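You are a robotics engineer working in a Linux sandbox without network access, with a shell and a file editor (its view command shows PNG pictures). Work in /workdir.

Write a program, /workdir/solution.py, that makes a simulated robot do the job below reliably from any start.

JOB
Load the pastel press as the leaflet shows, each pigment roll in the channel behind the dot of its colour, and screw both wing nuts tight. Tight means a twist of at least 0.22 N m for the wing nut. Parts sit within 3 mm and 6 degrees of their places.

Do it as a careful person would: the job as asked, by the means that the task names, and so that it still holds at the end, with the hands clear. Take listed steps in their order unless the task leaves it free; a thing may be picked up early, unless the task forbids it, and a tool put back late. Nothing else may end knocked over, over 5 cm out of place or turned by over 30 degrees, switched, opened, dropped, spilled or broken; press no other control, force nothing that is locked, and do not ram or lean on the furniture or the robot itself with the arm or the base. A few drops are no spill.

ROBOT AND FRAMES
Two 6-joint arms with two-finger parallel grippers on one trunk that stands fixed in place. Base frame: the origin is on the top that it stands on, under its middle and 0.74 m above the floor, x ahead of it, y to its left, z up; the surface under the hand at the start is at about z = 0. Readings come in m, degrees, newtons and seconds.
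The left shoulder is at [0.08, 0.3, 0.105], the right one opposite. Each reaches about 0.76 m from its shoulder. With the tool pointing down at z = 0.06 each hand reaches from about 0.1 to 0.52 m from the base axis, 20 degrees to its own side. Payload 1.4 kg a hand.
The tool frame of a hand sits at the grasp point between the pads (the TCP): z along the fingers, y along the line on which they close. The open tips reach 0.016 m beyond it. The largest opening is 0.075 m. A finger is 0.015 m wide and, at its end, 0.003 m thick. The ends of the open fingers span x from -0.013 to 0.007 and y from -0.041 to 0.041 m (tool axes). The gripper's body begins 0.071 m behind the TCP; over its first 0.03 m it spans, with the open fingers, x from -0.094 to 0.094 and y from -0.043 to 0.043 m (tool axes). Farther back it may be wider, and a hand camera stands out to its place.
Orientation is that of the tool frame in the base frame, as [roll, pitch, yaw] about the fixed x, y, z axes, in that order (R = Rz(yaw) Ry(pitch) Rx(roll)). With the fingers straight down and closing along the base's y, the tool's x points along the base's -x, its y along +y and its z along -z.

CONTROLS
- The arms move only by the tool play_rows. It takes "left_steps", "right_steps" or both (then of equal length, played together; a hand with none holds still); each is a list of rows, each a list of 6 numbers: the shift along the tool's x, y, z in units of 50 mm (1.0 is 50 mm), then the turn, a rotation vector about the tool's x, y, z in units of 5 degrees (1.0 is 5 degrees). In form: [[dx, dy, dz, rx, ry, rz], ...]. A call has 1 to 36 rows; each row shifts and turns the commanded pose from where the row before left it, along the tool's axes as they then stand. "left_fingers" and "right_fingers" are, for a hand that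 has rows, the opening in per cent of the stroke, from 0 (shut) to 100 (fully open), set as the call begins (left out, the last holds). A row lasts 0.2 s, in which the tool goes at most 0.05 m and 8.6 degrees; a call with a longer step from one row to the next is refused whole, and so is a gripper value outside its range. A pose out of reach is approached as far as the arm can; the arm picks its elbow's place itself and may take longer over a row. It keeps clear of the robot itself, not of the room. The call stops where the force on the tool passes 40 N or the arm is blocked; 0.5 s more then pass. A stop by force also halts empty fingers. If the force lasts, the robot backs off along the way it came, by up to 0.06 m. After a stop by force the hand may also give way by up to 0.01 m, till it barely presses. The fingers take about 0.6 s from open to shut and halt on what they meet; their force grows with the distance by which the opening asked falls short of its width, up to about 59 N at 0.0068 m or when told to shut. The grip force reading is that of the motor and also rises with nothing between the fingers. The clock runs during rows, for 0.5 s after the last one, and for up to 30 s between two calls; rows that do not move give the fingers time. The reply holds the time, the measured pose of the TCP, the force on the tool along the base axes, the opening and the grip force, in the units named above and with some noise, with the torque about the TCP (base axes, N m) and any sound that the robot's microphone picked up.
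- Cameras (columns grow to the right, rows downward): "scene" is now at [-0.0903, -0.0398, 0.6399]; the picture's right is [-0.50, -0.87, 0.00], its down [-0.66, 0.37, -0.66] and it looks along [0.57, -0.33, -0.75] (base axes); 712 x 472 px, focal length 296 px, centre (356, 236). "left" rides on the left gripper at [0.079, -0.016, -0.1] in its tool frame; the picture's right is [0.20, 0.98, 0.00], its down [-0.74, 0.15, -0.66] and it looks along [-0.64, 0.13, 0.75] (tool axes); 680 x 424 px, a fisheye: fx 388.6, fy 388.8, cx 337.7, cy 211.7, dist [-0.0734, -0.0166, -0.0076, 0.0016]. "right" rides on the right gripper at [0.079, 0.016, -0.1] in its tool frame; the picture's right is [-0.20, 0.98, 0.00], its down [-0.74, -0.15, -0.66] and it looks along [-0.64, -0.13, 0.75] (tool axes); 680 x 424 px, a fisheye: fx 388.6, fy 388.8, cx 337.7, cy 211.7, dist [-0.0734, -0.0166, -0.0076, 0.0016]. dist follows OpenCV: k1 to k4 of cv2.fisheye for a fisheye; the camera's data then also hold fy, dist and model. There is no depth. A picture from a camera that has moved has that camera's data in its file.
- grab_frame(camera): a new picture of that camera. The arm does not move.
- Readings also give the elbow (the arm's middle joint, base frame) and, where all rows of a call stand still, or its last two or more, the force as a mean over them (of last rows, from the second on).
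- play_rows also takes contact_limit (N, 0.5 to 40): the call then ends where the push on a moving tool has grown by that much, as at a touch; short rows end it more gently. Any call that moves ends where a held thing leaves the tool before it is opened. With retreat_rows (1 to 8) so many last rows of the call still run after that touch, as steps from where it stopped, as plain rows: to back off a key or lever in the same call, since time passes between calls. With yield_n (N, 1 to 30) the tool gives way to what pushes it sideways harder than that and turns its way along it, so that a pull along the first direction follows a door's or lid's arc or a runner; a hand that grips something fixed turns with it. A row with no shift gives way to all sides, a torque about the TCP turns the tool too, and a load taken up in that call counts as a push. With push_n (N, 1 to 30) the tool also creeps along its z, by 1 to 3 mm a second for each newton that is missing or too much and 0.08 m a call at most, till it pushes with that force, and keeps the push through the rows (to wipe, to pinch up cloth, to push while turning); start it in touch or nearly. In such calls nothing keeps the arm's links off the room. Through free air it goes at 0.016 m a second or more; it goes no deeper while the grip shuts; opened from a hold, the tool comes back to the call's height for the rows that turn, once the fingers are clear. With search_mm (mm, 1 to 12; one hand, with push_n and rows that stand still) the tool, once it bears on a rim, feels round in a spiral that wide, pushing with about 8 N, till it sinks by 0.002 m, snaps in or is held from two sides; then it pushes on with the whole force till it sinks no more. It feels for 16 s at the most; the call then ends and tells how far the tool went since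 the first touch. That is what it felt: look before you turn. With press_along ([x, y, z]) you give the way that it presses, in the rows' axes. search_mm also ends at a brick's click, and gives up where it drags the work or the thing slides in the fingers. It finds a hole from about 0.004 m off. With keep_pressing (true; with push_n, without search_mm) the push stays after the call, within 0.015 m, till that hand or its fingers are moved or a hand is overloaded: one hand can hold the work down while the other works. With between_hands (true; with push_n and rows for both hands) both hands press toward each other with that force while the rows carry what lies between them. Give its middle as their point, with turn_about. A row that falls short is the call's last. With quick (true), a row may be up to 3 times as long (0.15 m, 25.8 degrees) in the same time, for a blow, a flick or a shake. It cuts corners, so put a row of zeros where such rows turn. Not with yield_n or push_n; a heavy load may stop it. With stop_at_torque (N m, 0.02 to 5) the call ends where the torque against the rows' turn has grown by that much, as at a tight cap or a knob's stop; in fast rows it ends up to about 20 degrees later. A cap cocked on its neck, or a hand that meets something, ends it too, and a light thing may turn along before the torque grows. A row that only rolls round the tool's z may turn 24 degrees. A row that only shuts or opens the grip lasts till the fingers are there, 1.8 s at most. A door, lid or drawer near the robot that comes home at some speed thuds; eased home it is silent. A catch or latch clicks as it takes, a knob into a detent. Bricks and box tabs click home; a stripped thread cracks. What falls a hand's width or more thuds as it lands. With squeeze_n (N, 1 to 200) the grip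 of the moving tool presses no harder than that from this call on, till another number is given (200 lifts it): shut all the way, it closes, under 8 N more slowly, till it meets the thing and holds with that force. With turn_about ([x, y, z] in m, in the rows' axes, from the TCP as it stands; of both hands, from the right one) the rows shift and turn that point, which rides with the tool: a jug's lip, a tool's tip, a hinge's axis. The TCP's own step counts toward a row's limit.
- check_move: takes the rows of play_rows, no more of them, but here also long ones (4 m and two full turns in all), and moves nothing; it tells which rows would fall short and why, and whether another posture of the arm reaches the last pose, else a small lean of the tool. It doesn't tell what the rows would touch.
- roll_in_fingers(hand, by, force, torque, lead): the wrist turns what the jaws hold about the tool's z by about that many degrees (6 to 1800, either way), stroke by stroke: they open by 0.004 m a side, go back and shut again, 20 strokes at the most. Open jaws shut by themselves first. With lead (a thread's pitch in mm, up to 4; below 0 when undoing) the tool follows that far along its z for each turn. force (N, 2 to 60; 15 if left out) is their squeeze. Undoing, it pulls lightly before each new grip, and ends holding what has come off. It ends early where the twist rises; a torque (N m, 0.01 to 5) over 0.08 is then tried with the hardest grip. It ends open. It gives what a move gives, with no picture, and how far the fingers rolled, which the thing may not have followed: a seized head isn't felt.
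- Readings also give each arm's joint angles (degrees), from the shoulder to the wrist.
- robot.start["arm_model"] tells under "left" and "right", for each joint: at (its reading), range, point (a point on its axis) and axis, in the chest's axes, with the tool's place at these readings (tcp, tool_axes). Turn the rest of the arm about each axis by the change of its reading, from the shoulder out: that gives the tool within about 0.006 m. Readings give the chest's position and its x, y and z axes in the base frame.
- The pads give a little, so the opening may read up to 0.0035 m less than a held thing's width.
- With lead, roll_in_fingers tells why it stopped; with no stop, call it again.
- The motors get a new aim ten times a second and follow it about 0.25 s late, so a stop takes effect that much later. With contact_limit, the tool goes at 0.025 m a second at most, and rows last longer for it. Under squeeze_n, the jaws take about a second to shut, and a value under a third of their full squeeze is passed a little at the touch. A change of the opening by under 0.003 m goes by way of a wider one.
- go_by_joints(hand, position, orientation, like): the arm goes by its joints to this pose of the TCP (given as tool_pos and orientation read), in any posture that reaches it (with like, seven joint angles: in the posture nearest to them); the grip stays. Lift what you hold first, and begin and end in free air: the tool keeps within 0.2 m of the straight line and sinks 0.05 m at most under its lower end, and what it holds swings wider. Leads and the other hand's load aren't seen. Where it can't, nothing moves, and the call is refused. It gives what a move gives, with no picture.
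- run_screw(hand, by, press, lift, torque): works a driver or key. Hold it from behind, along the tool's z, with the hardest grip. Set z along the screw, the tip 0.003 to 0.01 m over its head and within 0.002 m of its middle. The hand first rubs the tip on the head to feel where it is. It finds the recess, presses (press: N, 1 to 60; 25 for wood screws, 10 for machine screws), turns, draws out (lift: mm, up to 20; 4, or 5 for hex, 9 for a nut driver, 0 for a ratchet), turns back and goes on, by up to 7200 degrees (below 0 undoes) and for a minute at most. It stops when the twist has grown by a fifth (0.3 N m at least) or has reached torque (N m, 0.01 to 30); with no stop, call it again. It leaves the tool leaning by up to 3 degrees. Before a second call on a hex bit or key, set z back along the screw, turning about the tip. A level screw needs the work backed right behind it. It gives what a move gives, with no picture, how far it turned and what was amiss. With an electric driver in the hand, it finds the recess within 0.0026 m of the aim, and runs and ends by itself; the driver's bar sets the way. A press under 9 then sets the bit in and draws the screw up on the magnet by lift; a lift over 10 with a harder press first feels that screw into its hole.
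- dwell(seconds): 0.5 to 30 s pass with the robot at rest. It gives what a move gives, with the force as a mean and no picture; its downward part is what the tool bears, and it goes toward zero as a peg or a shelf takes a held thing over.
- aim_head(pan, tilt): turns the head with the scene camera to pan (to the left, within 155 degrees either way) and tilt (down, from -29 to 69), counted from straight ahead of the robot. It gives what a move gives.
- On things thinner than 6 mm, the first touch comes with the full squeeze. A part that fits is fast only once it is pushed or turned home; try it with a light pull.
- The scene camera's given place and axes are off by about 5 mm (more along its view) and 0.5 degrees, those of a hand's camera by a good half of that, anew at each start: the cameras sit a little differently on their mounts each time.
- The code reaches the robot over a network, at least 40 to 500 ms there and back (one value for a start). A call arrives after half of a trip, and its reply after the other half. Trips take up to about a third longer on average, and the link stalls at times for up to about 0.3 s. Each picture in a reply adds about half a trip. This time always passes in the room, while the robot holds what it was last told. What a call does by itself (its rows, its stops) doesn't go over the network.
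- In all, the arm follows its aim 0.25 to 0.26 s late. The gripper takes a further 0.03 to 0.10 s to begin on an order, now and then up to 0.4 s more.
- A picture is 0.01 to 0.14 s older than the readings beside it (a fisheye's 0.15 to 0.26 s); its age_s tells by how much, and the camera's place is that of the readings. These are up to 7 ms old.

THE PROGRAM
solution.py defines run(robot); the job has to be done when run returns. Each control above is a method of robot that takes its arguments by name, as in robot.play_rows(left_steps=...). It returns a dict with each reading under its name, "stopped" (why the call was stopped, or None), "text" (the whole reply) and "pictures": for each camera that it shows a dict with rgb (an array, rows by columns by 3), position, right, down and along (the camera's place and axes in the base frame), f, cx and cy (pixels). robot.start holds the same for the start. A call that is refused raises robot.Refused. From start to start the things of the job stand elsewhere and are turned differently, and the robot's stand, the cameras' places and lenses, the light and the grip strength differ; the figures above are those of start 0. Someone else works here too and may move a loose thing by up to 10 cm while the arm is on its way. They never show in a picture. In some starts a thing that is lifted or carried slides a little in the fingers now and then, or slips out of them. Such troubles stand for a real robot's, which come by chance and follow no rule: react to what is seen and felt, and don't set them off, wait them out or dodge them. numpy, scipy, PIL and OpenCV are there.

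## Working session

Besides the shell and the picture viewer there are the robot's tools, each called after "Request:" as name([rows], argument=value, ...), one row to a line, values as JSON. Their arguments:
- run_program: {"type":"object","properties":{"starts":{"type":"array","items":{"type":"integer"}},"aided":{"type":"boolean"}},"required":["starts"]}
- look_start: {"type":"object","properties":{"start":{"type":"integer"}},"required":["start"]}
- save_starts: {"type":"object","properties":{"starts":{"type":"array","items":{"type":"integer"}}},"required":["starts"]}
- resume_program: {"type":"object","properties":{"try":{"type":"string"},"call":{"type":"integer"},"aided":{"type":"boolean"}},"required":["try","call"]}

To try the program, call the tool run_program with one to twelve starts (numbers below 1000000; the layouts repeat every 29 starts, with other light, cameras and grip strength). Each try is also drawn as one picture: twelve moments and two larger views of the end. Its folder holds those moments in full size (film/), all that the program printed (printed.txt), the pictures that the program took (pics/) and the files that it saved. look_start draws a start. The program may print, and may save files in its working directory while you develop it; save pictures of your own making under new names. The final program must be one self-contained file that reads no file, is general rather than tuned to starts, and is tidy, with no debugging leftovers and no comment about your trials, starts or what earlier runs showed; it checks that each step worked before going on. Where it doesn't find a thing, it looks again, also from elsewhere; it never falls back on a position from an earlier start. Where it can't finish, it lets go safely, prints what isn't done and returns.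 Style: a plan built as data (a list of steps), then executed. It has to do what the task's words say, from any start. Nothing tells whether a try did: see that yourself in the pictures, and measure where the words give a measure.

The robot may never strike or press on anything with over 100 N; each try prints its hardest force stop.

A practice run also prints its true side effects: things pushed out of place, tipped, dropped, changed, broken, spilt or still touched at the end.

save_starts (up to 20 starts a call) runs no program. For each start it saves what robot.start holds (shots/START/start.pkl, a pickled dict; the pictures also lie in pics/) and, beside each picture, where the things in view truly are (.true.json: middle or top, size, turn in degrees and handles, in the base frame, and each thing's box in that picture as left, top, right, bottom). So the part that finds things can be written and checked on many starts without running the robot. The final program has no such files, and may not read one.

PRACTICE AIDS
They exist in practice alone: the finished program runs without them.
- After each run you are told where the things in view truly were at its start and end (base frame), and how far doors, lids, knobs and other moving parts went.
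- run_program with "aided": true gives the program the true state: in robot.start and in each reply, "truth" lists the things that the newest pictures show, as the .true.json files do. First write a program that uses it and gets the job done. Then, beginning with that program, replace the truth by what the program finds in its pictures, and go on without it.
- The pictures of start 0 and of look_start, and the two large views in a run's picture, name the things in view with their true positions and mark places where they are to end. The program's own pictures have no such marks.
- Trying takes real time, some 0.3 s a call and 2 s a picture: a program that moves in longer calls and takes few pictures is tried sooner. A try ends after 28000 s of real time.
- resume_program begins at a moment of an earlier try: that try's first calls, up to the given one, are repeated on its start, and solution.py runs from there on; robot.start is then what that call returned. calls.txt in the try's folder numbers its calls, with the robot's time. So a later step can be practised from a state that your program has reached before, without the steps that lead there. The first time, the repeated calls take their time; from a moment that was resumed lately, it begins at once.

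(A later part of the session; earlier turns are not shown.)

```bash
cd /workdir; cat src/40_calibration.py src/45_room.py src/50_hand.py
```

```text
# --------------------------------------------------------------------------------- calibration

class Calibration:
    """What lies between an arm's readings and the truth: a Kalman filter fed by views of the press.

    Each joint has an offset, a slope, a flex under weight, some play and a part that wanders as the
    arm moves. The camera's seat on the hand and the place of the press are estimated with them.
    """

    OFFSET, SLOPE, FLEX, PLAY, WANDER, SEAT = (slice(i, i + 6) for i in range(0, 36, 6))
    PRESS = slice(36, 39)
    WANDERING = np.array([0.07, 0.12, 0.12, 0.15, 0.12, 0.12]) * DEG

    def __init__(self, arm, mount, press, q):
        self.arm, self.mount, self.first_press = arm, mount, press
        self.q, self.way = q, np.zeros(6)
        self.home, self.home_torques = q, arm.weight_torques(q)
        self.state = np.zeros(39)
        self.state[self.PLAY] = -np.array([0.17, 0.05, 0.05, 0.05, 0.05, 0.05]) * DEG
        self.doubt = np.diag(np.concatenate([
            np.array([1.0, 2, 2, 2.5, 2.5, 2.5]) * DEG, np.full(6, 0.3 * DEG), np.full(6, 0.4 * DEG),
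            np.full(6, 0.06 * DEG), self.WANDERING, np.full(3, 3 * MM), np.full(3, 0.25 * DEG),
            [10 * MM, 10 * MM, 1.5 * DEG]]) ** 2)

    def follow(self, q):
        """Take note of a new reading of the joints."""
        moved = q - self.q
        kept = np.exp(-(np.linalg.norm(moved) + 0.2 * DEG) / (40 * DEG))
        self.state[self.WANDER] *= kept
        self.doubt[self.WANDER] *= kept
        self.doubt[:, self.WANDER] *= kept
        self.shake(np.sqrt(1 - kept ** 2))
        self.q, self.way = q, np.clip(self.way + moved / (0.15 * DEG), -1, 1)

    def shake(self, amount):
        self.doubt[self.WANDER, self.WANDER] += np.diag((amount * self.WANDERING) ** 2)

    def _terms(self, q, way):
        return np.stack([np.ones(6), q - self.home, self.arm.weight_torques(q) - self.home_torques, way, np.ones(6)])

    def error(self, q, way):
        """True joint angles minus read ones."""
        return (self._terms(q, way) * self.state[:30].reshape(5, 6)).sum(0)

    def tool(self):
        return self.arm.tool(self.q + self.error(self.q, self.way))

    def seat(self):
        return twist(self.state[self.SEAT]) @ self.mount

    def camera(self):
        return self.tool() @ self.seat()

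    def press(self):
        return self.first_press @ flat_pose(*self.state[self.PRESS])

    def _slopes(self, place):
        """How a thing at `place` seems to move, in its own axes, with each part of the state."""
        tool, points, axes = self.arm.chain(self.q + self.error(self.q, self.way))
        R, p = place[:3, :3], place[:3, 3]

        def turns(about, at):
            return np.vstack([R.T @ np.cross(about, p - at).T, R.T @ about.T])
        joints = turns(axes, points)
        shifts = np.vstack([R.T @ tool[:3, :3], np.zeros((3, 3))])
        return np.hstack([-joints * term for term in self._terms(self.q, self.way)]
                         + [-shifts, -turns(tool[:3, :3].T, tool[:3, 3]), np.eye(6)[:, [0, 1, 5]]])

    def press_doubt(self):
        slopes = self._slopes(self.press())
        return slopes @ self.doubt @ slopes.T

    def _update(self, slopes, miss, noise, before):
        gain = self.doubt @ slopes.T @ np.linalg.inv(slopes @ self.doubt @ slopes.T + noise)
        self.state = before + gain @ (miss + slopes @ (self.state - before))
        return gain

    def see_press(self, in_camera, noise):
        before = self.state.copy()
        for _ in range(3):
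            slopes = self._slopes(self.press())
            gain = self._update(slopes, untwist(inverse(self.press()) @ self.camera() @ in_camera), noise, before)
        self.doubt = self.doubt - gain @ slopes @ self.doubt
        self.doubt = (self.doubt + self.doubt.T) / 2

    def see_fingers(self, in_camera, noise):
        slopes = -np.eye(39)[self.SEAT]
        gain = self._update(slopes, untwist(self.seat() @ in_camera), noise, self.state.copy())
        self.doubt = self.doubt - gain @ slopes @ self.doubt


# ---------------------------------------------------------------------------------- clearances

def balls(a, b, radius):
    """A row of overlapping balls from one point to another: x, y, z and radius of each."""
    count = 2 + int(np.linalg.norm(np.subtract(b, a)) / (1.5 * radius))
    return np.column_stack([np.linspace(a, b, count), np.full(count, radius)])


def moved_balls(T, spheres):
    return np.column_stack([apply(T, spheres[:, :3]), spheres[:, 3]])


@cache
def hand_balls(side, opening_mm):
    """The gripper and its camera as balls in the tool's axes."""
    camera = (86, 17 if side == "right" else -17, -108)
    parts = [balls((-15, 0, -125), camera, 8), [(*camera, 24)], balls((-44, 0, -105), (-44, 0, -175), 32)]
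    parts += [balls((-8, y, -76), (-82, y, -76), 15) for y in (-29, 0, 29)]
    for z, back, radius in ((13.5, -6.5, 2), (9, -11, 2.2), (3, -16, 2.6), (-4, -22, 3), (-12, -30, 4),
                            (-22, -38, 6), (-33, -52, 8), (-45, -80, 11), (-58, -100, 13)):
        for y in (opening_mm / 2 + radius, -opening_mm / 2 - radius):
            parts.append(balls((6.4 - radius, y, z), (back + radius, y, z), radius))
    return np.vstack(parts) * MM


def arm_balls(arm, q, in_hand):
    """The links of an arm as balls, with those given in the tool's axes."""
    tool, p, axes = arm.chain(q)
    knuckle = p[2] + 0.06 * unit(cross(p[3] - p[2], axes[2])) + 0.015 * unit(p[3] - p[2])
    links = [(p[1], p[2], 0.042, 7), (p[2], knuckle, 0.056, 2), (knuckle, p[3], 0.04, 6), (p[3], p[4], 0.044, 3)]
    rows = [np.column_stack([a + np.arange(n)[:, None] / (n - 1) * (b - a), np.full(n, r)]) for a, b, r, n in links]
    return np.vstack(rows + [moved_balls(tool, in_hand)])


class Room:
    """What stands on the table, as boxes."""

    def __init__(self):
        self.boxes = {}
        self.put("table", np.eye(4), (-2000, -2000, -1000), (2000, 2000, 0))

    def put(self, name, place, low, high):
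        """Enter a box by two corners, in mm and in the axes of `place`."""
        self.boxes[name] = (inverse(place @ shift(*np.add(low, high) * MM / 2))[:3], np.subtract(high, low) * MM / 2)

    def remove(self, name):
        self.boxes.pop(name, None)

    def gaps(self, spheres, ignore=()):
        """How far each of the balls is from the nearest box."""
        frames, halves = (np.array(x) for x in zip(*(box for name, box in self.boxes.items() if name not in ignore)))
        beyond = np.abs(frames[..., :3] @ spheres[:, :3].T + frames[..., 3:]) - halves[..., None]
        distances = np.sqrt((np.maximum(beyond, 0) ** 2).sum(1)) + np.minimum(beyond.max(1), 0)
        return distances.min(0) - spheres[:, 3]

    def gap(self, spheres, ignore=()):
        return float(self.gaps(spheres, ignore).min())

    def gap_to(self, names, spheres):
        return self.gap(spheres, [name for name in self.boxes if name not in names])


# ---------------------------------------------------------------------------------------- hand

def read_tool(reply, side):
    roll, pitch, yaw = np.array(reply[side + "_orientation"]) * DEG
    return pose(about_z(yaw) @ about_y(pitch) @ about_x(roll), reply[side + "_tool_pos"])


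class Hand:
    """One arm with its gripper and camera, moved to true poses despite friction and misreadings."""

    FRICTION = np.array([0.27, 0.78, 0.55, 0.55, 0.5, 0.38]) * DEG   # a moving joint trails by this
    SCATTER = np.array([0.07, 0.09, 0.13, 0.11, 0.11, 0.11]) * DEG   # and stops this far off
    STIFFNESS = np.array([80.0, 80, 80, 10, 10, 10])                # N m a radian
    LEAST_ELBOW = 30 * DEG

    def __init__(self, robot, side, room, press):
        self.robot, self.side, self.room, self.reply = robot, side, room, robot.start
        self.arm = Arm(robot.start, side)
        self.aim = read_tool(robot.start, side)
        mount = inverse(self.aim) @ View(robot.start["pictures"][side]).read_pose
        self.calibration = Calibration(self.arm, mount, press, self.arm.solve(self.aim)[0])
        self.held = np.zeros((0, 4))
        self.doubt = np.zeros((7, 7))
        self.bear(np.zeros(3))
        self.doubt[:6, :6] = spread([2] * 3, [0.4] * 3)

    def tool(self):
        return self.calibration.tool()

    def joints(self):
        return self.calibration.q + self.calibration.error(self.calibration.q, self.calibration.way)

    def opening(self):
        return self.reply[self.side + "_opening"]

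    def force(self):
        return np.array(self.reply[self.side + "_force"])

    def torque(self):
        return np.array(self.reply[self.side + "_ft_torque"])

    def bearing(self, point):
        """The direction from the arm's foot to a point."""
        return np.arctan2(point[1] - self.arm.foot[1], point[0] - self.arm.foot[0])

    def look(self):
        view = View(self.robot.grab_frame(camera=self.side)["pictures"][self.side])
        view.pose = self.calibration.camera()
        view.hidden = fingers_mask(view, self.tool(), self.opening())
        return view

    # What the arm can reach, and by which way.

    def body(self, q, opening=None):
        opening = self.opening() if opening is None else opening
        return arm_balls(self.arm, q, np.vstack([hand_balls(self.side, round(opening / MM)), self.held]))

    def reach(self, target):
        """The true joint angles for a pose, or None if the arm cannot take it."""
        q, short = self.arm.solve(target)
        read = q - self.calibration.error(q, np.zeros(6))
        return q if short == 0 and self.arm.room(read) > 0 and min(q[2], read[2]) > self.LEAST_ELBOW else None

    def gap(self, target, opening=None, ignore=()):
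        """The room round the arm at a pose; far below zero if it is out of reach."""
        q = self.reach(target)
        return -1.0 if q is None else self.room.gap(self.body(q, opening), ignore)

    def grasp_gap(self, target, opening, ignore=()):
        """The same, but the fingertips, which have to come close to things, need a quarter of the room."""
        q = self.reach(target)
        if q is None:
            return -1.0
        body = self.body(q, opening)
        tips = np.linalg.norm(body[:, :3] - target[:3, 3], axis=1) < opening / 2 + 15 * MM
        return float((self.room.gaps(body, ignore) * (1 + 3 * tips)).min())

    def above(self, target, height):
        """A pose that much higher, drawn in towards the foot as far as the arm needs."""
        for back in np.arange(0, 0.06, 0.003):
            higher = shift(*about_z(self.bearing(target[:3, 3])) @ (-back, 0, height)) @ target
            if self.reach(higher) is not None:
                break
        return higher

    def lifted(self, q, height):
        """The same joint angles with the shoulder raised till the tool is at that height."""
        q = q.copy()
        while self.arm.tool(q)[2, 3] < height and q[1] > -45 * DEG:
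            q[1] -= 1.5 * DEG
        return q

    @staticmethod
    def joint_line(start, end):
        rows = max(np.linalg.norm((end - start)[:3]) / (3.5 * DEG), np.linalg.norm((end - start)[3:]) / (7 * DEG), 1e-3)
        return [end + (start - end) * left / rows for left in [*np.arange(rows - 1, 0.5, -1), min(0.35, rows / 3), 0]]

    def spare(self, path, margin, opening=None):
        """The least room along a path beyond the margin, which shrinks to what its two ends have."""
        bodies = [self.body(q, opening) for q in path]
        gaps = np.array([self.room.gaps(body) for body in bodies])
        needed = np.full(gaps.shape, margin)
        for end in (0, -1):
            away = np.linalg.norm((bodies - bodies[end])[..., :3], axis=2)
            needed = np.minimum(needed, gaps[end] + 0.15 * away - 1.5 * MM)
        return (gaps - needed).min()

    def route(self, goal, margin, opening=None):
        start = self.joints()
        level, options = max(self.arm.tool(q)[2, 3] for q in (start, goal)), []
        for height in (0, *(level + lift for lift in (0, 0.025, 0.05, 0.09, 0.14, 0.2))):
            corners = [start, self.lifted(start, height), self.lifted(goal, height), goal]
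            path = [start] + [q for a, b in zip(corners, corners[1:]) if np.any(a != b) for q in self.joint_line(a, b)]
            options.append((self.spare(path, margin, opening), path))
            if options[-1][0] >= 0:
                break
        spare, path = max(options, key=lambda option: option[0])
        if spare < -0.6 * margin:
            raise Trouble("there is no clear way for the arm")
        return path

    # Moving.

    def _take(self, reply):
        self.reply = reply
        self.calibration.follow(self.arm.solve(read_tool(reply, self.side))[0])
        if reply["stopped"]:
            self.aim = read_tool(reply, self.side)
            self.doubt[:6, :6] += spread([8] * 3, [1.5] * 3)
            raise Stop(reply["stopped"].split(";")[0])

    def _play(self, commands, opening=None, **options):
        """Send commanded joint angles, one set a row."""
        if opening is not None:
            options[self.side + "_fingers"] = float(np.clip(100 * opening / OPEN, 0, 100))
        rows = []
        for q in commands:
            start, end = self.aim, self.arm.tool(q)
            way = untwist(inverse(start) @ end)
            parts = int(max(np.linalg.norm(way[:3]) / (45 * MM), np.linalg.norm(way[3:]) / (8 * DEG))) + 1
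            for part in range(1, parts + 1):
                aim = between(start, end, part / parts)
                step, self.aim = untwist(inverse(self.aim) @ aim), aim
                rows.append([float(x) for x in np.concatenate([step[:3] / (50 * MM), step[3:] / (5 * DEG)])])
        for first in range(0, len(rows), 36):
            self._take(self.robot.play_rows(**{self.side + "_steps": rows[first:first + 36]}, **options))

    def _command(self, q, way):
        """The joint readings that go with true angles, and the command that bears the load there."""
        goal = q - self.calibration.error(q - self.calibration.error(q, way), way)
        return goal, goal - self.load * self.sag(goal)

    def run(self, path, free=True, **options):
        """Go through true joint angles, leading each joint by its friction, then ease off."""
        before = self.calibration.q
        last, way, push, commands = self.joints(), self.calibration.way, np.zeros(6), []
        for q in path:
            way = np.clip(way + (q - last) / (0.15 * DEG), -1, 1)
            push = np.clip(push + (q - last) / (0.03 * DEG), -1, 1)
            goal, rest = self._command(q, way)
            commands.append(rest + push * self.FRICTION)
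            last = q
        self._play(commands + [commands[-1]] * 2 + [rest + 0.2 * push * self.FRICTION], **options)
        if free:
            self._learn(goal, np.abs(push) > 0.9, np.linalg.norm(self.calibration.q - before))

    def sag(self, q):
        """How far the joints give under the expected load."""
        tool, places, axes = self.arm.chain(q)
        return (np.cross(apply(tool, self.load_point) - places, self.load_force) * axes).sum(1) / self.STIFFNESS

    def _learn(self, goal, moved, distance):
        """Correct the tracked command and the load by where the joints that moved came to rest."""
        tool, places, axes = self.arm.chain(goal)
        self.doubt[:6, :6] += spread([0.05 + 0.5 * distance] * 3, [0.01 + 0.05 * distance] * 3)
        slopes = np.vstack([np.cross(axes, tool[:3, 3] - places).T, axes.T])
        slopes = np.column_stack([np.linalg.inv(slopes), self.sag(goal)])[moved]
        noise = np.diag((1.3 * self.SCATTER[moved]) ** 2)
        gain = self.doubt @ slopes.T @ np.linalg.inv(slopes @ self.doubt @ slopes.T + noise)
        change = gain @ (self.calibration.q - goal)[moved]
        self.doubt -= gain @ slopes @ self.doubt
        self.aim = pose(rotation(change[3:6]) @ self.aim[:3, :3], self.aim[:3, 3] + change[:3])
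        self.load += change[6]

    def go(self, target, opening=None, margin=20 * MM):
        """Travel to a pose through free air."""
        goal = self.reach(target)
        if goal is None:
            raise Trouble("a pose is out of reach")
        self.run(self.route(goal, margin, opening), opening=opening)

    def straight(self, start, target, step, turn=5 * DEG):
        """True joint angles along a straight line of the tool, slowing towards its end."""
        way = untwist(inverse(start) @ target)
        rows = max(np.linalg.norm(way[:3]) / step, np.linalg.norm(way[3:]) / turn, 1e-3)
        left = [*np.arange(rows - 1, 0.5, -1), min(0.35, rows / 3), 0]
        return [self.arm.solve(between(start, target, 1 - x / rows))[0] for x in left]

    def move(self, target, step=12 * MM, turn=5 * DEG, **options):
        self.run(self.straight(self.tool(), target, step, turn), **options)

    def miss(self, target, point=(0, 0, 0), weights=1.0):
        """How far a point in the tool's axes is from where it belongs, and how far the tool is turned."""
        tool = self.tool()
        return weights * np.concatenate([apply(target, point) - apply(tool, point),
                                         rotation_vector(target[:3, :3] @ tool[:3, :3].T)])

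    def arrive(self, target, tolerance=0.6 * MM, point=(0, 0, 0)):
        """Shiver the joints out of their friction, then nudge as few of them as will do."""
        goal, rest = self._command(self.arm.solve(target)[0], np.zeros(6))
        swings = [(-1) ** k * (self.FRICTION + 0.4 * DEG * (1 - k / 5)) * (1, 1, -1, 1, 1, 1) for k in range(10)]
        self._play([rest + swing for swing in swings for _ in range(2)] + [rest])
        self._learn(goal, np.ones(6, bool), 0.0)
        weights = np.array([1, 1, 0.5, 0.03, 0.03, 0.03])
        for _ in range(3):
            miss = self.miss(target, point, weights)
            if np.linalg.norm(miss) < tolerance:
                return
            tool, places, axes = self.arm.chain(self.joints())
            slopes = weights[:, None] * np.vstack([np.cross(axes, apply(tool, point) - places).T, axes.T])
            options = []
            for subset in range(1, 64):
                chosen = slopes * [subset >> j & 1 for j in range(6)]
                nudge = np.linalg.lstsq(chosen, miss, rcond=None)[0]
                options.append((np.sum((chosen @ nudge - miss) ** 2) + np.sum((chosen * self.SCATTER) ** 2), subset, nudge))
            self.run([self.joints() + min(options)[2]])

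    def grip(self, opening, rows=1, squeeze=200):
        self._play([self.arm.solve(self.aim)[0]] * rows, opening, squeeze_n=squeeze)

    def bear(self, force, point=(0, 0, 0)):
        """Lead the arm against a force that acts on a point in the tool's axes; its size is then learnt."""
        self.load, self.load_force, self.load_point = 1.0, force, point
        self.doubt[6], self.doubt[:, 6] = 0, 0
        self.doubt[6, 6] = 0.3 ** 2
```

```bash
cd /workdir; cat src/60_job.py src/65_parts.py
```

```text
# ----------------------------------------------------------------------------------- the bench

LEAFLET, STUDS = ("sheet", "stand"), (("stud", -1), ("stud", 1))
LEAFLET_PLAY = 30 * MM   # the leaflet is pushed no more once its middle has moved this far


def leaning(hand, point, heading, least=0, opening=OPEN, margin=12 * MM):
    """The most upright pose of the tool at a point that the arm can take, if there is any."""
    for lean in np.arange(least, 70, 3) * DEG:
        target = pose(pointing(heading, lean), point)
        if hand.gap(target, opening) > margin:
            return target


def beyond_board(point):
    """How far a point in the press's axes lies outside the board's edge; below zero inside it."""
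    return float(np.max(np.abs(point[:2]) - BOARD_HALF))


class Job:
    """The robot, its working hand, and what is known of the things on the table."""

    def __init__(self, robot):
        self.robot, self.room, self.hand = robot, Room(), None
        self.board_seen = self.leaflet = self.first_leaflet = None
        self.holding = self.held = self.jaws = self.taken_at = None
        self.lower = Mould("lower mould", lower_outline, "white", LOWER_HEIGHT, LOWER_SEAT, 0.12, True)
        self.upper = Mould("upper mould", upper_outline, "steel", UPPER_HEIGHT, LOWER_SEAT + LOWER_HEIGHT, 0.22, False)
        self.rolls = [Roll(colour) for colour in ("red", "yellow", "blue")]
        self.nuts = [Nut("first wing nut"), Nut("second wing nut")]
        self.parts = [self.lower, self.upper, *self.rolls, *self.nuts]
        self.channels = {}

    def press(self):
        return self.hand.calibration.press()

    def place(self, part):
        return self.hand.tool() @ self.held if part is self.holding else self.press() @ part.spot

    def note(self, part, place):
        part.spot = None if place is None else inverse(self.press()) @ place
        self.furnish()

    def hold(self, part, held):
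        """Take note that the fingers hold a part, which has this pose in the tool's axes."""
        if part is not self.holding:
            self.hand.bear(-9.81 * part.mass * UP, apply(held, part.middle))
        self.holding, self.held, self.hand.held = part, held, moved_balls(held, part.balls())
        self.furnish()

    def still_holds(self):
        return self.holding is not None and abs(self.hand.opening() - self.jaws.width) < 3.5 * MM

    def release(self):
        part, place = self.holding, self.holding and self.place(self.holding)
        self.holding, self.hand.held = None, np.zeros((0, 4))
        self.hand.bear(np.zeros(3))
        if part:
            self.note(part, place)

    def furnish(self):
        """Enter the board, the press, the tray, the leaflet and the parts in the room."""
        press = self.press()
        boxes = {"board": ((-380, -150, 0), (380, 150, 10)), "cleats": ((-111, -67.5, 0), (111, 55.5, 18)),
                 "bed": ((-95, -52, 0), (95, 40, BED_TOP / MM)), "tray": ((TRAY[0], TRAY[2], 0), (TRAY[1], TRAY[3], 18))}
        for name, corners in boxes.items():
            self.room.put(name, press, *corners)
        for end in (-1, 1):
            self.room.put(("stud", end), press @ shift(end * STUD_X), (-4, -4, 0), (4, 4, STUD_TOP / MM))
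        if self.leaflet is not None:
            self.room.put("sheet", press @ self.leaflet @ pose(about_x(SHEET_SLANT)), (-210, 0, -6), (210, SHEET_HEIGHT, 0))
            self.room.put("stand", press @ self.leaflet, (-210, 0, 0), (210, 193, 4))
        for part in self.parts:
            self.room.remove(part.name)
            if part.spot is not None and part is not self.holding:
                self.room.put(part.name, self.place(part), part.low, part.high)

    def head_view(self, pan, tilt):
        reply = self.robot.aim_head(pan=float(pan / DEG), tilt=float(tilt / DEG))
        view = View(self.robot.grab_frame(camera="scene")["pictures"]["scene"])
        for side in ("left", "right"):
            arm = Arm(self.robot.start, side)
            hide_balls(view, arm_balls(arm, arm.solve(read_tool(reply, side))[0], hand_balls(side, 75)))
        return view

    def screen(self, view, target=None):
        """Tell a view which parts may hide the target, which is a part or else the press."""
        targets = [target] if target else self.fitted_moulds()
        view.blocks = [(self.place(part), (part.low - 1.2) * MM, (part.high + 1.2) * MM)
                       for part in self.parts if part.spot is not None and part not in targets]

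    def fitted_moulds(self):
        return [mould for mould in (self.lower, self.upper) if mould.fitted]

    def loaded_outline(self, eye):
        """The press with the moulds that are in it."""
        outline = press_outline(eye)
        for mould in self.fitted_moulds():
            seat = mould.seat * UP
            outline.behind(eye, mould.low + seat / MM - 1.2, mould.high + seat / MM + 1.2)
            outline.parts.append(mould.shape(eye - seat / MM).rows() + np.pad(seat, (0, 6)))
        return outline

    def fix(self, view):
        """Improve the calibration with what the view shows of the press; tells whether it showed."""
        calibration = self.hand.calibration
        doubt = calibration.press_doubt()
        draws, tries = (9000, 8) if np.trace(doubt[:3, :3]) > (10 * MM) ** 2 else (300, 2)
        self.screen(view)
        fit = search_edges(view, self.loaded_outline, self.press(), 2 * doubt, draws, tries)
        DEV(self, None, "  fix", fit=fit, by=untwist(inverse(self.press()) @ fit.place))
        if fit.share < 0.55 or fit.count < 40:
            return False
        calibration.see_press(inverse(view.pose) @ fit.place, fit.noise())
        view.pose = calibration.camera()
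        self.furnish()
        return True

    def look(self):
        view = self.hand.look()
        self.fix(view)
        return view

    def track(self, part, view, doubt, draws=600):
        """Find a part in a view near where it is expected; tells whether it showed."""
        self.screen(view, part)
        fit = search_edges(view, part.shape, self.place(part), doubt, draws, 3)
        DEV(self, view, "track " + part.name, [(part.shape, fit.place)], fit=fit, by=untwist(inverse(self.place(part)) @ fit.place), part=part)
        shows = part.shows_in(fit)
        if shows:
            self.note(part, fit.place)
        return shows

    def discover(self, part, view, masks):
        """Search all of a view for a part, on the board or beside it."""
        self.screen(view, part)
        others = [self.place(other)[:3, 3] for other in self.parts if other.spot is not None and other is not part]
        fits = [fit for fit in part.search(view, masks, self.room)
                if beyond_board(apply(inverse(self.press()), fit.place[:3, 3])) < 0.12
                and all(np.linalg.norm(fit.place[:3, 3] - other) > 13 * MM for other in others)]
        if fits:
            fit = max(fits, key=lambda fit: (fit.share - 0.45) * np.sqrt(fit.count))
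            DEV(self, view, "found " + part.name, [(part.shape, fit.place)], fit=fit, part=part)
            self.note(part, fit.place)


def find_press(job):
    for pan in (-15, 10, -45, 40):
        fit = find_board(job.head_view(pan * DEG, 50 * DEG))
        if fit.share > 0.55 and fit.count > 120:
            job.board_seen = fit.place
            side = "left" if fit.place[1, 3] > 0 else "right"
            job.hand = Hand(job.robot, side, job.room, flat_pose(*fit.place[:2, 3], yaw_of(fit.place)))
            return job.furnish()
    raise Trouble("the work board does not show")


def perch(job, swing):
    """Draw the hand in, lift it above everything and swing the arm towards the robot's middle."""
    hand, options = job.hand, []
    start, goal = hand.joints(), np.array([-swing if hand.side == "left" else swing, -28, 80, 80, 90, 0]) * DEG
    postures = [np.array([-26, 95, 80, 90, 0]) * DEG, goal[1:]] if hand.tool()[2, 3] < 0.25 else [goal[1:]]
    for dodge in np.arange(-15, 16, 5) * DEG:
        corners = [start, *(np.append(start[0] + dodge, posture) for posture in postures), goal]
        path = [start] + [q for a, b in zip(corners, corners[1:]) for q in hand.joint_line(a, b)]
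        options.append((min(hand.spare(path, 20 * MM), 0) - abs(dodge) / (5 * DEG) * MM, dodge, path))
    DEV(job, None, "perch", options=[o[0] / MM for o in options])
    hand.run(max(options)[2])


def see_leaflet(job, pan):
    """Search the head camera's picture for the leaflet; tells whether it showed beyond doubt."""
    view = job.head_view(pan, 52 * DEG)
    fit = find_leaflet(view)
    DEV(job, view, "leaflet", [(leaflet_outline, fit.place)], fit=fit)
    if fit.share < 0.85 or fit.count < 55:
        return False
    job.leaflet = job.first_leaflet = inverse(job.board_seen) @ fit.place
    job.furnish()
    return True


def locate_leaflet(job):
    see_leaflet(job, -35 * DEG)
    for swing, pan in ((35, -35), (0, -15), (35, -60), (0, 30)):
        perch(job, swing)
        if see_leaflet(job, pan * DEG):
            return
    if job.leaflet is None:
        raise Trouble("the leaflet does not show")


def make_way(job, targets):
    """Where the arm would brush the leaflet at these poses, slide the leaflet's near end back a little."""
    hand, middle = job.hand, np.array([0, 0.0965, 0])
    links = np.vstack([hand.body(hand.arm.solve(target)[0]) for target in targets])

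    def clear():
        return job.room.gap_to(LEAFLET, links) > 10 * MM

    def moved():
        return np.linalg.norm(apply(job.leaflet, middle) - apply(job.first_leaflet, middle))
    if clear() or moved() > LEAFLET_PLAY:
        return False
    sheet = job.press() @ job.leaflet
    back, near = yaw_of(sheet) + np.pi / 2, np.sign(apply(inverse(sheet), (*hand.arm.foot, 0))[0])
    options = []
    for x, lean, roll in grid((190, 170, 140, 110), (15, 30), (-90, 90)):
        R = pointing(back, lean * DEG, roll * DEG)
        touch = pose(R, apply(sheet, on_leaflet(near * x, 65)[0] * MM) - R @ (0, 0, 0.016))
        line = [shift(*about_z(back) @ (depth * MM, 0, 0)) @ touch for depth in (-35, 15, 25, 35, 45, 55, 65, 75)]
        room = min(hand.gap(line[0], 0), *(hand.gap(target, 0, LEAFLET) for target in line[:5]))
        options.append((min(room, 15 * MM) + x * 1e-5, len(options), line))
    room, _, line = max(options)
    DEV(job, None, "push", options=[round(o[0] / MM) for o in options])
    if room < 5 * MM:
        return False
    hand.go(line[0], 0, 25 * MM)
    for target in line[1:]:
        if clear() or moved() > LEAFLET_PLAY or hand.gap(target, 0, LEAFLET) < 3 * MM:
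            break
        hand.move(target, 5 * MM, free=False)
        view = job.head_view(np.arctan2(sheet[1, 3], sheet[0, 3]), 52 * DEG)
        fit = search_edges(view, leaflet_outline, job.board_seen @ job.leaflet, spread([6, 9, 1], [0.3, 0.3, 2]))
        job.leaflet = inverse(job.board_seen) @ fit.place
        job.furnish()
        DEV(job, view, "pushed", [(leaflet_outline, fit.place)], fit=fit, gap=job.room.gap_to(LEAFLET, links), moved=moved())
    hand.move(line[0], free=False)
    return True


def calibrate(job):
    """Look at the press from several sides, and at the hand's own fingers."""
    hand, views, fixed = job.hand, [], 0
    calibration = hand.calibration
    stations = [(0, 5, 0.05, 0.14), (-45, 15, 0.04, 0.13), (40, 15, 0.04, 0.13), (-20, 30, 0.02, 0.125), (0, 0, 0.09, 0.12),
                (20, 25, 0.05, 0.15), (-30, 5, 0.07, 0.13), (0, 20, 0.07, 0.16), (15, 5, 0.07, 0.13)]
    for turn, lean, back, height in stations:
        centre = job.press()[:3, 3]
        heading = hand.bearing(centre) + turn * DEG
        target = leaning(hand, centre + about_z(heading) @ (-back, 0, height), heading, lean)
        if target is None or fixed >= 5:
            continue
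        hand.go(target, OPEN, 25 * MM if fixed else 45 * MM)
        views.append(hand.look())
        fixed += job.fix(views[-1])
        DEV(job, views[-1], "cal", [(press_outline, job.press())], fixed=fixed)
        if len(views) == 3:
            blend = View(job.robot.start["pictures"][hand.side])
            blend.channels, blend.pose = np.mean([view.channels for view in views], 0), calibration.mount
            fit = search_edges(blend, fingers_outline(OPEN), np.eye(4), spread([3] * 3, [0.25] * 3))
            if fit.share > 0.5:
                calibration.see_fingers(inverse(calibration.mount) @ fit.place, fit.noise())
    if fixed < 4:
        raise Trouble("the hand's camera does not make out the press")




# ------------------------------------------------------------------- finding and picking parts

def look_at(job, point, distance, turn=0.0):
    """Bring the hand's camera to see a point just clear of the fingertips, from as near as it can."""
    hand, seat = job.hand, job.hand.calibration.seat()
    ray = about_y(10 * DEG) @ unit(-seat[:3, 3])
    for further, swing, lean in sorted(grid(np.arange(12) * 0.03, (0, -20, 20, -40, 40), (10, 0, 20, 30, 40)),
                                       key=lambda row: row[0] * 400 + abs(row[1]) + abs(row[2] - 10) / 2):
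        R = pointing(hand.bearing(point) + turn + swing * DEG, lean * DEG)
        target = pose(R, point - R @ (seat[:3, 3] + (distance + further) * ray))
        if hand.gap(target, OPEN) > 18 * MM:
            hand.go(target, OPEN)
            return job.look()


def survey(job, turn=0.0):
    """Look over the bench, stretch by stretch, till no part is missing."""
    stretches = [(-230, -20), (260, -15), (-130, -130), (-280, 70), (-330, -100), (120, 20), (290, -70), (-60, 100),
                 (100, -140), (350, 70), (-400, 0), (-200, -190), (0, 0), (400, -80), (230, 140)]
    for x, y in stretches:
        missing = [part for part in job.parts if part.spot is None]
        if not missing:
            return
        view = look_at(job, apply(job.press(), (x * MM, y * MM, 0.02)), 0.27, turn)
        if view is not None:
            masks = colour_masks(view, job.press())
            DEV(job, view, "survey")
            for part in missing:
                job.discover(part, view, masks)


def locate(job, part):
    """Look for a part from close by where it was last seen; if it is not there, look everywhere."""
    for turn in np.array([0, 25, -25, 12]) * DEG:
        if part.spot is None:
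            survey(job, turn)
        if part.spot is None:
            continue
        view = look_at(job, apply(job.place(part), part.middle), 0.21, turn)
        if view is not None and job.track(part, view, part.doubt(job.place(part))):
            return
        job.note(part, None)
        part.upset = True
        if view is not None:
            job.discover(part, view, colour_masks(view, job.press()))
    raise Trouble(f"the {part.name} does not show")


def close_in(job, part, target, heights, opening):
    """Come down over a part by stages, measuring it anew at each; `target` gives the pose for its place."""
    hand, doubt = job.hand, part.doubt(job.place(part))
    for stage, height in enumerate(heights):
        hand.go(hand.above(target(job.place(part)), height), opening, 15 * MM)
        before, view = job.place(part), job.look()
        if not job.track(part, view, doubt / (1 + 5 * stage)) or np.linalg.norm((job.place(part) - before)[:3, 3]) > 20 * MM:
            raise Trouble(f"the {part.name} is not where it was seen")
        job.note(part, part.settled(job.place(part), view.pose[:3, 3], job.room))


def clearest_grasp(job, part, grasps, ignore=()):
    """Of some tool poses in a part's axes, taken from either side, the one with most room: (merit, pose)."""
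    hand, options, ignore = job.hand, [], (part.name, *ignore)
    for rank, grasp in enumerate(grasps):
        for turned in (grasp, flat_pose(0, 0, np.pi) @ grasp):
            target = job.place(part) @ turned
            room = min(hand.grasp_gap(stage, part.JAWS.opening, ignore) for stage in (raised(target, 2 * MM), hand.above(target, 40 * MM)))
            twisted = abs(hand.arm.solve(target)[0][5])
            options.append((min(room, 12 * MM) - (0.3 * rank + twisted) * MM, len(options), turned))
    return max(options)[::2]


def pick(job, part, target, heights, jaws):
    """Grip a part at the pose that `target` gives for its place, and lift it."""
    hand = job.hand
    close_in(job, part, target, heights, jaws.opening)
    grasp = target(job.place(part))
    hand.move(raised(grasp, 3 * MM), 5 * MM)
    hand.arrive(grasp, 0.8 * MM)
    DEV(job, None, "at " + part.name, miss=hand.miss(grasp))
    hand.grip(0, 6, jaws.squeeze)
    if abs(hand.opening() - jaws.width) > 3.5 * MM:
        raise Trouble(f"the fingers did not close on the {part.name}")
    held, job.taken_at, job.jaws = inverse(hand.tool()) @ job.place(part), inverse(job.press()) @ hand.tool(), jaws
    job.hold(part, shift(y=-apply(held, part.middle)[1]) @ held)
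    on_studs = job.room.gap_to(STUDS, moved_balls(hand.tool(), hand.held)) < 0
    hand.move(hand.above(hand.tool(), 65 * MM if on_studs else 30 * MM), 8 * MM)


def check_hold(job, view):
    """Measure how the held part sits in the fingers."""
    part = job.holding
    if not job.still_holds():
        raise Trouble(f"the {part.name} has left the fingers")
    job.screen(view, part)
    fits = [search_edges(view, part.shape, job.place(part), part.HELD * widen, draws, 3) for widen, draws in ((0.1, 60), (6, 900))]
    fit = fits[1] if fits[1].share > fits[0].share + 0.12 else fits[0]
    DEV(job, view, "held " + part.name, [(part.shape, fit.place)], fit=fit, shares=[f.share for f in fits], by=untwist(inverse(job.place(part)) @ fit.place), part=part)
    if not part.shows_in(fit, True):
        raise Trouble(f"the {part.name} does not sit in the fingers as it should")
    job.hold(part, inverse(job.hand.tool()) @ fit.place)


def let_go(job, opening, lift=35 * MM):
    """Take the load off the arm, open the fingers and rise."""
    hand = job.hand
    job.release()
    rise = hand.straight(hand.tool(), hand.above(hand.tool(), lift), 8 * MM)
    hand.run([hand.joints()] * 4 + rise, opening=opening, squeeze_n=200)
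```

```bash
cd /workdir; cat src/70_moulds.py src/75_rolls.py
```

```text
# -------------------------------------------------------------------------------------- moulds

HOOK = np.array([4.4, 0, 13.4]) * MM    # the point of the shut fingers that goes into a mould's hole
HOOK_FORCE = 4.5                        # N
PULL_STEP = 10 * MM


def facing_out(hand, place):
    """A part's place, turned end for end if that makes its x axis point away from the arm's foot."""
    return place @ flat_pose(0, 0, np.pi * (np.cos(yaw_of(place) - hand.bearing(place[:3, 3])) < 0))


def mould_grasps(job, mould):
    """The tool poses, in the mould's axes, with which the arm can set it on the studs; the best first."""
    hand, grasps = job.hand, []
    seat = facing_out(hand, raised(job.press(), mould.seat))
    for along, lean in grid((-30, -15, 0), np.arange(5, 50, 5), 0)[:, :2]:
        grasp = shift(along * MM) @ tips_down(lean * DEG, 3.5 * MM)
        if all(hand.gap(raised(seat, rise) @ grasp, OPEN, LEAFLET + (mould.name,)) > 0
               for rise in (0, STUD_TOP + 18 * MM - mould.seat)):
            grasps.append((abs(lean - 27) + abs(along + 15) / 3, len(grasps), grasp))
    return [grasp for _, _, grasp in sorted(grasps)]


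def grasp_for(job, mould, place, grasps, ignore=LEAFLET):
    """The first of the grasps that the arm can take, and lift from, with the mould at that place."""
    hand, place = job.hand, facing_out(job.hand, place)
    for grasp in grasps:
        further = shift(*about_z(hand.bearing(place[:3, 3])) @ (6 * MM, 0, 45 * MM))
        if hand.reach(further @ place @ grasp) is not None and hand.gap(place @ grasp, OPEN, ignore + (mould.name,)) > 0:
            return grasp


def hook_pose(hand, point, axes):
    """The tool with its hook at a point; `axes` are its turn from the bearing, its lean and its roll."""
    R = pointing(hand.bearing(point) + axes[0], *axes[1:])
    return pose(R, point - R @ HOOK)


def hook_axes(job, point, options):
    """Of some ways of holding the tool with its hook at a point, the best for being plain and having room."""
    strains, best = np.abs(options - (0, 35 * DEG, 0)) @ (0.3, 2, 0.4) / DEG, (-np.inf, None)
    for strain, axes in zip(np.sort(strains), options[np.argsort(strains)]):
        if 28 - strain < best[0]:
            break
        room = job.hand.grasp_gap(hook_pose(job.hand, point + 7 * MM * UP, axes), 0, LEAFLET) / MM
        if room > 8 and 2 * min(room, 14) - strain > best[0]:
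            best = (2 * min(room, 14) - strain, axes)
    return best[1]


def dragged(place, hook, direction):
    """Where a mould gets to as the point `hook` of it is drawn one step that way."""
    lever, step = place[:3, :3] @ (*hook[:2], 0), about_z(direction) @ (PULL_STEP, 0, 0)
    turn = cross(lever, step)[2] / (lever @ lever + (51 * MM) ** 2)
    return flat_pose(*(place[:3, 3] + lever + step)[:2], yaw_of(place) + turn, place[2, 3]) @ shift(-hook[0], -hook[1])


def awkwardness(hand, place):
    """How far out a mould lies, with what its lying crosswise costs in reach."""
    crosswise = abs(np.sin(yaw_of(place) - hand.bearing(place[:3, 3])))
    return np.linalg.norm(place[:2, 3] - hand.arm.foot) + 0.12 * crosswise ** 2


def plan_pull(job, mould, grasps):
    """Search for a way of drawing a mould to where it can be grasped, or at least nearer.

    Gives the point to hook, in the mould's axes, and each step's place of the mould and axes of the tool.
    """
    hand, to_press, lying = job.hand, inverse(job.press()), job.place(mould)
    on_table = lying[2, 3] < 3 * MM and tilt_of(lying) < 3 * DEG
    start = flat_pose(*lying[:2, 3], yaw_of(lying), 0 if on_table else BOARD_TOP)
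    rim = np.vstack([grid(np.linspace(-83, 83, 12), (-29, 29), 4), grid((-83, 83), (-10, 10), 4)]) * MM
    rim, floor = np.column_stack([rim, np.zeros(len(rim))]), ("table", mould.name) + (() if on_table else ("board",))
    least_gap = min(10 * MM, job.room.gap(moved_balls(start, rim), floor) - MM)

    def overhang(place, hook):
        return 0 if on_table else max(-15 * MM, *(beyond_board(apply(to_press @ place, point)) for point in (hook, 0 * hook)))

    def slides(place, hook):
        return job.room.gap(moved_balls(place, rim), floor) > least_gap and overhang(place, hook) <= overhang(start, hook) + MM

    def easy(place):
        out = about_z(hand.bearing(place[:3, 3])) @ (12 * MM, 0, 0)
        near_by = [shift(*out) @ place @ flat_pose(0, 0, turn) for turn in (-7 * DEG, 7 * DEG)]
        return all(grasp_for(job, mould, other, grasps[::2]) is not None for other in (*near_by, place))
    ways = grid(np.arange(-30, 31, 15), np.arange(35, 76, 5), (0, -25, 25, -50, 50, -70, 70, -90, 90)) * DEG
    changes, order = grid((0, -5, 5), (0, -2.5, 2.5), (0, -8, 8)) * DEG, count()
    queue = [(0, next(order), 0, hook, None, start, ways[side * ways[:, 2] >= 0], ())
             for hook in mould.hooks for side in (-1, 1)]
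    best, seen = (awkwardness(hand, start) - 15 * MM, None, None), set()
    while queue and len(seen) < 4000:
        _, _, cost, hook, direction, place, options, steps = heappop(queue)
        cell = (*hook, *np.rint(place[:2, 3] / (8 * MM)), round(yaw_of(place) / (8 * DEG)), options[:, 2].mean() > 0)
        if steps and cell in seen:
            continue
        seen.add(cell)
        job.room.put(mould.name, place, mould.low, mould.high)
        axes = hook_axes(job, apply(place, hook), options) if slides(place, hook) else None
        if axes is None:
            continue
        steps = (*steps, (place, axes))
        if len(steps) > 1 and easy(place):
            best = (0, hook, steps)
            break
        best = min(best, (awkwardness(hand, place) + cost / 10, hook, steps), key=lambda option: option[0])
        for way in np.arange(0, 360, 22.5) * DEG if direction is None else direction + np.array([0, -22.5, 22.5]) * DEG:
            after = dragged(place, hook, way)
            spent = cost + PULL_STEP * (0.3 + 0.1 * (way != direction) + max(0, axes[1] / DEG - 50) / 25)
            heappush(queue, (spent + awkwardness(hand, after), next(order), spent, hook, way, after, axes + changes, steps))
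    job.furnish()
    if best[1] is None:
        raise Trouble(f"the {mould.name} is out of the arm's reach")
    DEV(job, None, "pull plan", seen=len(seen), solved=best[0] == 0, hook=best[1] / MM, axes=best[2][0][1] / DEG, steps=len(best[2]))
    return best[1:]


def pull_closer(job, mould, grasps):
    """Hook a fingertip into the mould and draw it to where it can be grasped."""
    hand = job.hand

    def target(place):
        return hook_pose(hand, apply(place, hook), steps[0][1])
    for heights in ((45 * MM,), (30 * MM, 16 * MM)):
        hook, steps = plan_pull(job, mould, grasps)
        poses = [hook_pose(hand, apply(place, hook), axes) for place, axes in steps]
        make_way(job, poses[::3])
        close_in(job, mould, target, heights, 0)
    start = target(job.place(mould))
    poses = [shift(*apply(start, HOOK) - apply(poses[0], HOOK)) @ stage for stage in poses]
    hand.arrive(raised(start, 8 * MM), 0.8 * MM, HOOK)
    DEV(job, None, "over hole", miss=hand.miss(raised(start, 8 * MM), HOOK))
    hand.move(start, 2 * MM, free=False)
    hand.bear(HOOK_FORCE * UP, HOOK)
    hand.run([hand.arm.solve(start)[0]] * 2, free=False)
    DEV(job, None, "hooked", miss=hand.miss(start, HOOK), F=hand.force())
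    drag, reached, aim = 0.6 * (HOOK_FORCE + 7 * mould.mass), 0, start
    for _ in range(len(poses)):
        goal = min(reached + 2, len(poses) - 1)
        way = unit(hand.miss(poses[goal], HOOK)[:3] * (1, 1, 0))
        hand.bear(HOOK_FORCE * UP - drag * way, HOOK)
        hand.run(hand.straight(aim, poses[goal], 6 * MM), free=False)
        aim, miss = poses[goal], hand.miss(poses[goal], HOOK)[:3]
        DEV(job, None, "pulling", goal=goal, lag=miss @ way / MM, drag=drag, miss=hand.miss(aim, HOOK))
        if miss[2] > 12 * MM or drag > 9:
            break
        drag = max(1.0, drag + 50 * miss @ way)
        reached = goal if miss @ way < 12 * MM else reached
        job.note(mould, steps[reached][0])
        if reached == len(poses) - 1:
            break
    let_go(job, 0)


def holes_off(job, mould, height):
    """How far each of a mould's holes is from its stud's axis at that height."""
    holes = grid((-STUD_X, STUD_X), 0, 0)
    return apply(inverse(facing_out(job.hand, job.press())) @ facing_out(job.hand, job.place(mould)), holes) - holes - height * UP


def is_seated(job, mould):
    return np.abs(holes_off(job, mould, mould.seat)).max() < 4 * MM


def fit_mould(job, mould):
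    """Bring a mould within grasp if need be, pick it up and lower it over the studs."""
    grasps = mould_grasps(job, mould)
    for _ in range(6):
        locate(job, mould)
        if is_seated(job, mould):
            break
        grasp = grasp_for(job, mould, job.place(mould), grasps, ())
        if grasp is None:
            grasp = grasp_for(job, mould, job.place(mould), grasps)
        if grasp is None:
            pull_closer(job, mould, grasps)
            continue
        job.note(mould, facing_out(job.hand, job.place(mould)))
        make_way(job, [job.place(mould) @ grasp])
        pick(job, mould, lambda place: place @ grasp, (45 * MM, 22 * MM), mould.JAWS)
        check_hold(job, job.hand.look())
        set_on_studs(job, mould)
        break
    else:
        raise Trouble(f"the {mould.name} cannot be brought within grasp")
    job.note(mould, raised(job.press(), mould.seat))
    mould.fitted = True


def set_on_studs(job, mould):
    hand = job.hand

    def at(height, aside=0.0):
        return facing_out(hand, job.press()) @ shift(0, aside, height) @ inverse(job.held)
    beside = max((at(STUD_TOP + 18 * MM, aside) for aside in (-55 * MM, 55 * MM)), key=hand.gap)
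    if hand.gap(beside) > 8 * MM:
        hand.go(beside, margin=15 * MM)
        check_hold(job, job.look())
    hand.go(at(STUD_TOP + 12 * MM), margin=15 * MM)
    check_hold(job, job.look())
    for aside in np.array([0, 0, 1.2, -1.2, 0]) * MM:
        for _ in range(3):
            hand.arrive(at(STUD_TOP + 3.5 * MM, aside), 0.6 * MM, job.held[:3, 3])
            check_hold(job, job.look())
            DEV(job, None, "over studs", off=holes_off(job, mould, STUD_TOP) / MM)
            if np.abs(holes_off(job, mould, STUD_TOP)[:, :2] - (0, aside)).max() < 0.9 * MM:
                break
        hand.move(at(STUD_TOP - 14 * MM, aside), 2 * MM, free=False)
        DEV(job, None, "threading", off=holes_off(job, mould, STUD_TOP) / MM, F=hand.force())
        if holes_off(job, mould, STUD_TOP)[:, 2].max() < -6 * MM:
            break
        hand.move(at(STUD_TOP + 8 * MM), 3 * MM, free=False)
    else:
        raise Trouble(f"the {mould.name} does not go onto the studs")
    hand.move(at(mould.seat - 4 * MM), 3 * MM, free=False)
    DEV(job, None, "down", off=holes_off(job, mould, mould.seat) / MM, F=hand.force())
    let_go(job, OPEN, 45 * MM)
    job.note(mould, raised(job.press(), mould.seat))
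    if not job.track(mould, job.look(), spread([2, 2, 4], [2, 2, 2])):
        raise Trouble(f"the {mould.name} does not show in the press")
    DEV(job, None, "seated", off=holes_off(job, mould, mould.seat) / MM)
    if not is_seated(job, mould):
        raise Trouble(f"the {mould.name} has not gone all the way down")


# --------------------------------------------------------------------------------------- rolls

ROLL_GRASPS = [pose(pointing(0, lean * DEG)) @ shift(z=-back * MM)
               for back in (12.5, 17) for lean in (15, 5, 25, -5, 35, -15, 45)]


def read_dots(job):
    """Tell from the dots on the bed which channel takes which colour."""
    channels = np.array([-1, 0, 1]) * CHANNEL_PITCH
    for turn in np.array([0, 25, -25]) * DEG:
        view = look_at(job, apply(job.press(), (0, DOT_Y, BED_TOP)), 0.22, turn)
        if view is None:
            continue
        pixels = view.project(apply(job.press(), grid(channels, DOT_Y, BED_TOP)))
        red, green, blue = (view.sample(pixels, image).ravel() for image in log_colours(view, 1.5))
        tints = {"red": red - green, "yellow": green - blue, "blue": blue - red}
        job.channels = {colour: channels[tint.argmax()] for colour, tint in tints.items()}
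        DEV(job, None, "dots", **tints)
        if view.shows(pixels).all() and len(set(job.channels.values())) == 3 and all(
                tint.max() - np.median(tint) > 0.15 for tint in tints.values()):
            return
    raise Trouble("the dots on the bed do not show")


def channel_of(job, roll):
    """Where a roll belongs."""
    return facing_out(job.hand, job.press() @ shift(job.channels[roll.colour], 0, job.upper.seat))


def lies_in_channel(job, roll):
    ends = apply(inverse(channel_of(job, roll)) @ job.place(roll), grid(0, (-0.02, 0.02), 0))
    DEV(job, None, "in channel", off=ends / MM)
    return np.abs(np.abs(ends) - (0, 0.02, 0)).max() < 3.5 * MM


def lay_roll(job):
    """Of the rolls still to go, take the one with most room round it and lay it in its channel."""
    hand, waiting = job.hand, [roll for roll in job.rolls if not roll.fitted]
    for roll in waiting:
        if roll.spot is None:
            locate(job, roll)
    roll = max(waiting, key=lambda roll: clearest_grasp(job, roll, ROLL_GRASPS)[0])
    locate(job, roll)
    if not lies_in_channel(job, roll):
        merit, grasp = clearest_grasp(job, roll, ROLL_GRASPS)
        free_merit, free_grasp = clearest_grasp(job, roll, ROLL_GRASPS, LEAFLET)
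        if merit < min(0, free_merit - 3 * MM) and make_way(job, [job.place(roll) @ free_grasp]):
            merit, grasp = clearest_grasp(job, roll, ROLL_GRASPS)
        DEV(job, None, "grasp " + roll.name, merit=merit / MM, lean=180 - tilt_of(grasp) / DEG)
        pick(job, roll, lambda place: place @ grasp, (35 * MM, 15 * MM), roll.JAWS)
        check_hold(job, hand.look())
        set_in_channel(job, roll)
    job.note(roll, channel_of(job, roll))
    roll.fitted = True


def check_rolls(job):
    """Look at all three channels once more, and lay anew what is not in its own."""
    view = look_at(job, apply(job.press(), job.upper.seat * UP), 0.2)
    for roll in job.rolls:
        roll.fitted = view is not None and job.track(roll, view, Roll.LYING / 4) and lies_in_channel(job, roll)
        if roll.fitted:
            job.note(roll, channel_of(job, roll))
    while not all(roll.fitted for roll in job.rolls):
        lay_roll(job)


def set_in_channel(job, roll):
    hand = job.hand

    def at(height, spin):
        return raised(channel_of(job, roll), height) @ spin @ inverse(job.held)

    def merit(spin):
        room = min(hand.grasp_gap(at(height, spin), OPEN, (roll.name,)) for height in (12 * MM, 50 * MM))
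        handy = pointing(yaw_of(channel_of(job, roll)), 20 * DEG)
        return min(room, 12 * MM) - 8 * MM * np.linalg.norm(rotation_vector(handy.T @ at(0, spin)[:3, :3]))
    spin = max((pose(about_z(flip) @ about_y(turn)) for flip in (0, np.pi) for turn in np.arange(0, 360, 5) * DEG), key=merit)
    DEV(job, None, "spin", merit=merit(spin) / MM, lean=180 - tilt_of(at(0, spin)) / DEG)
    hand.go(at(50 * MM, spin), margin=15 * MM)
    check_hold(job, job.look())
    hand.move(at(18 * MM, spin), 8 * MM)
    check_hold(job, job.look())
    touch = max(0.0, job.upper.seat - apply(at(0, spin), FINGER[:3] * MM)[:, 2].min())
    hand.arrive(at(max(touch + 4 * MM, 9 * MM), spin), 0.7 * MM, job.held[:3, 3])
    hand.move(at(touch - 5 * MM, spin), 2 * MM, free=False)
    DEV(job, None, "roll down", miss=hand.miss(at(0, spin), job.held[:3, 3]), touch=touch / MM)
    let_go(job, 60 * MM)
    job.note(roll, channel_of(job, roll))
    if not job.track(roll, job.look(), spread([3, 3, 3], [4, 0.01, 4])) or not lies_in_channel(job, roll):
        raise Trouble(f"the {roll.name} does not lie in its channel")
```

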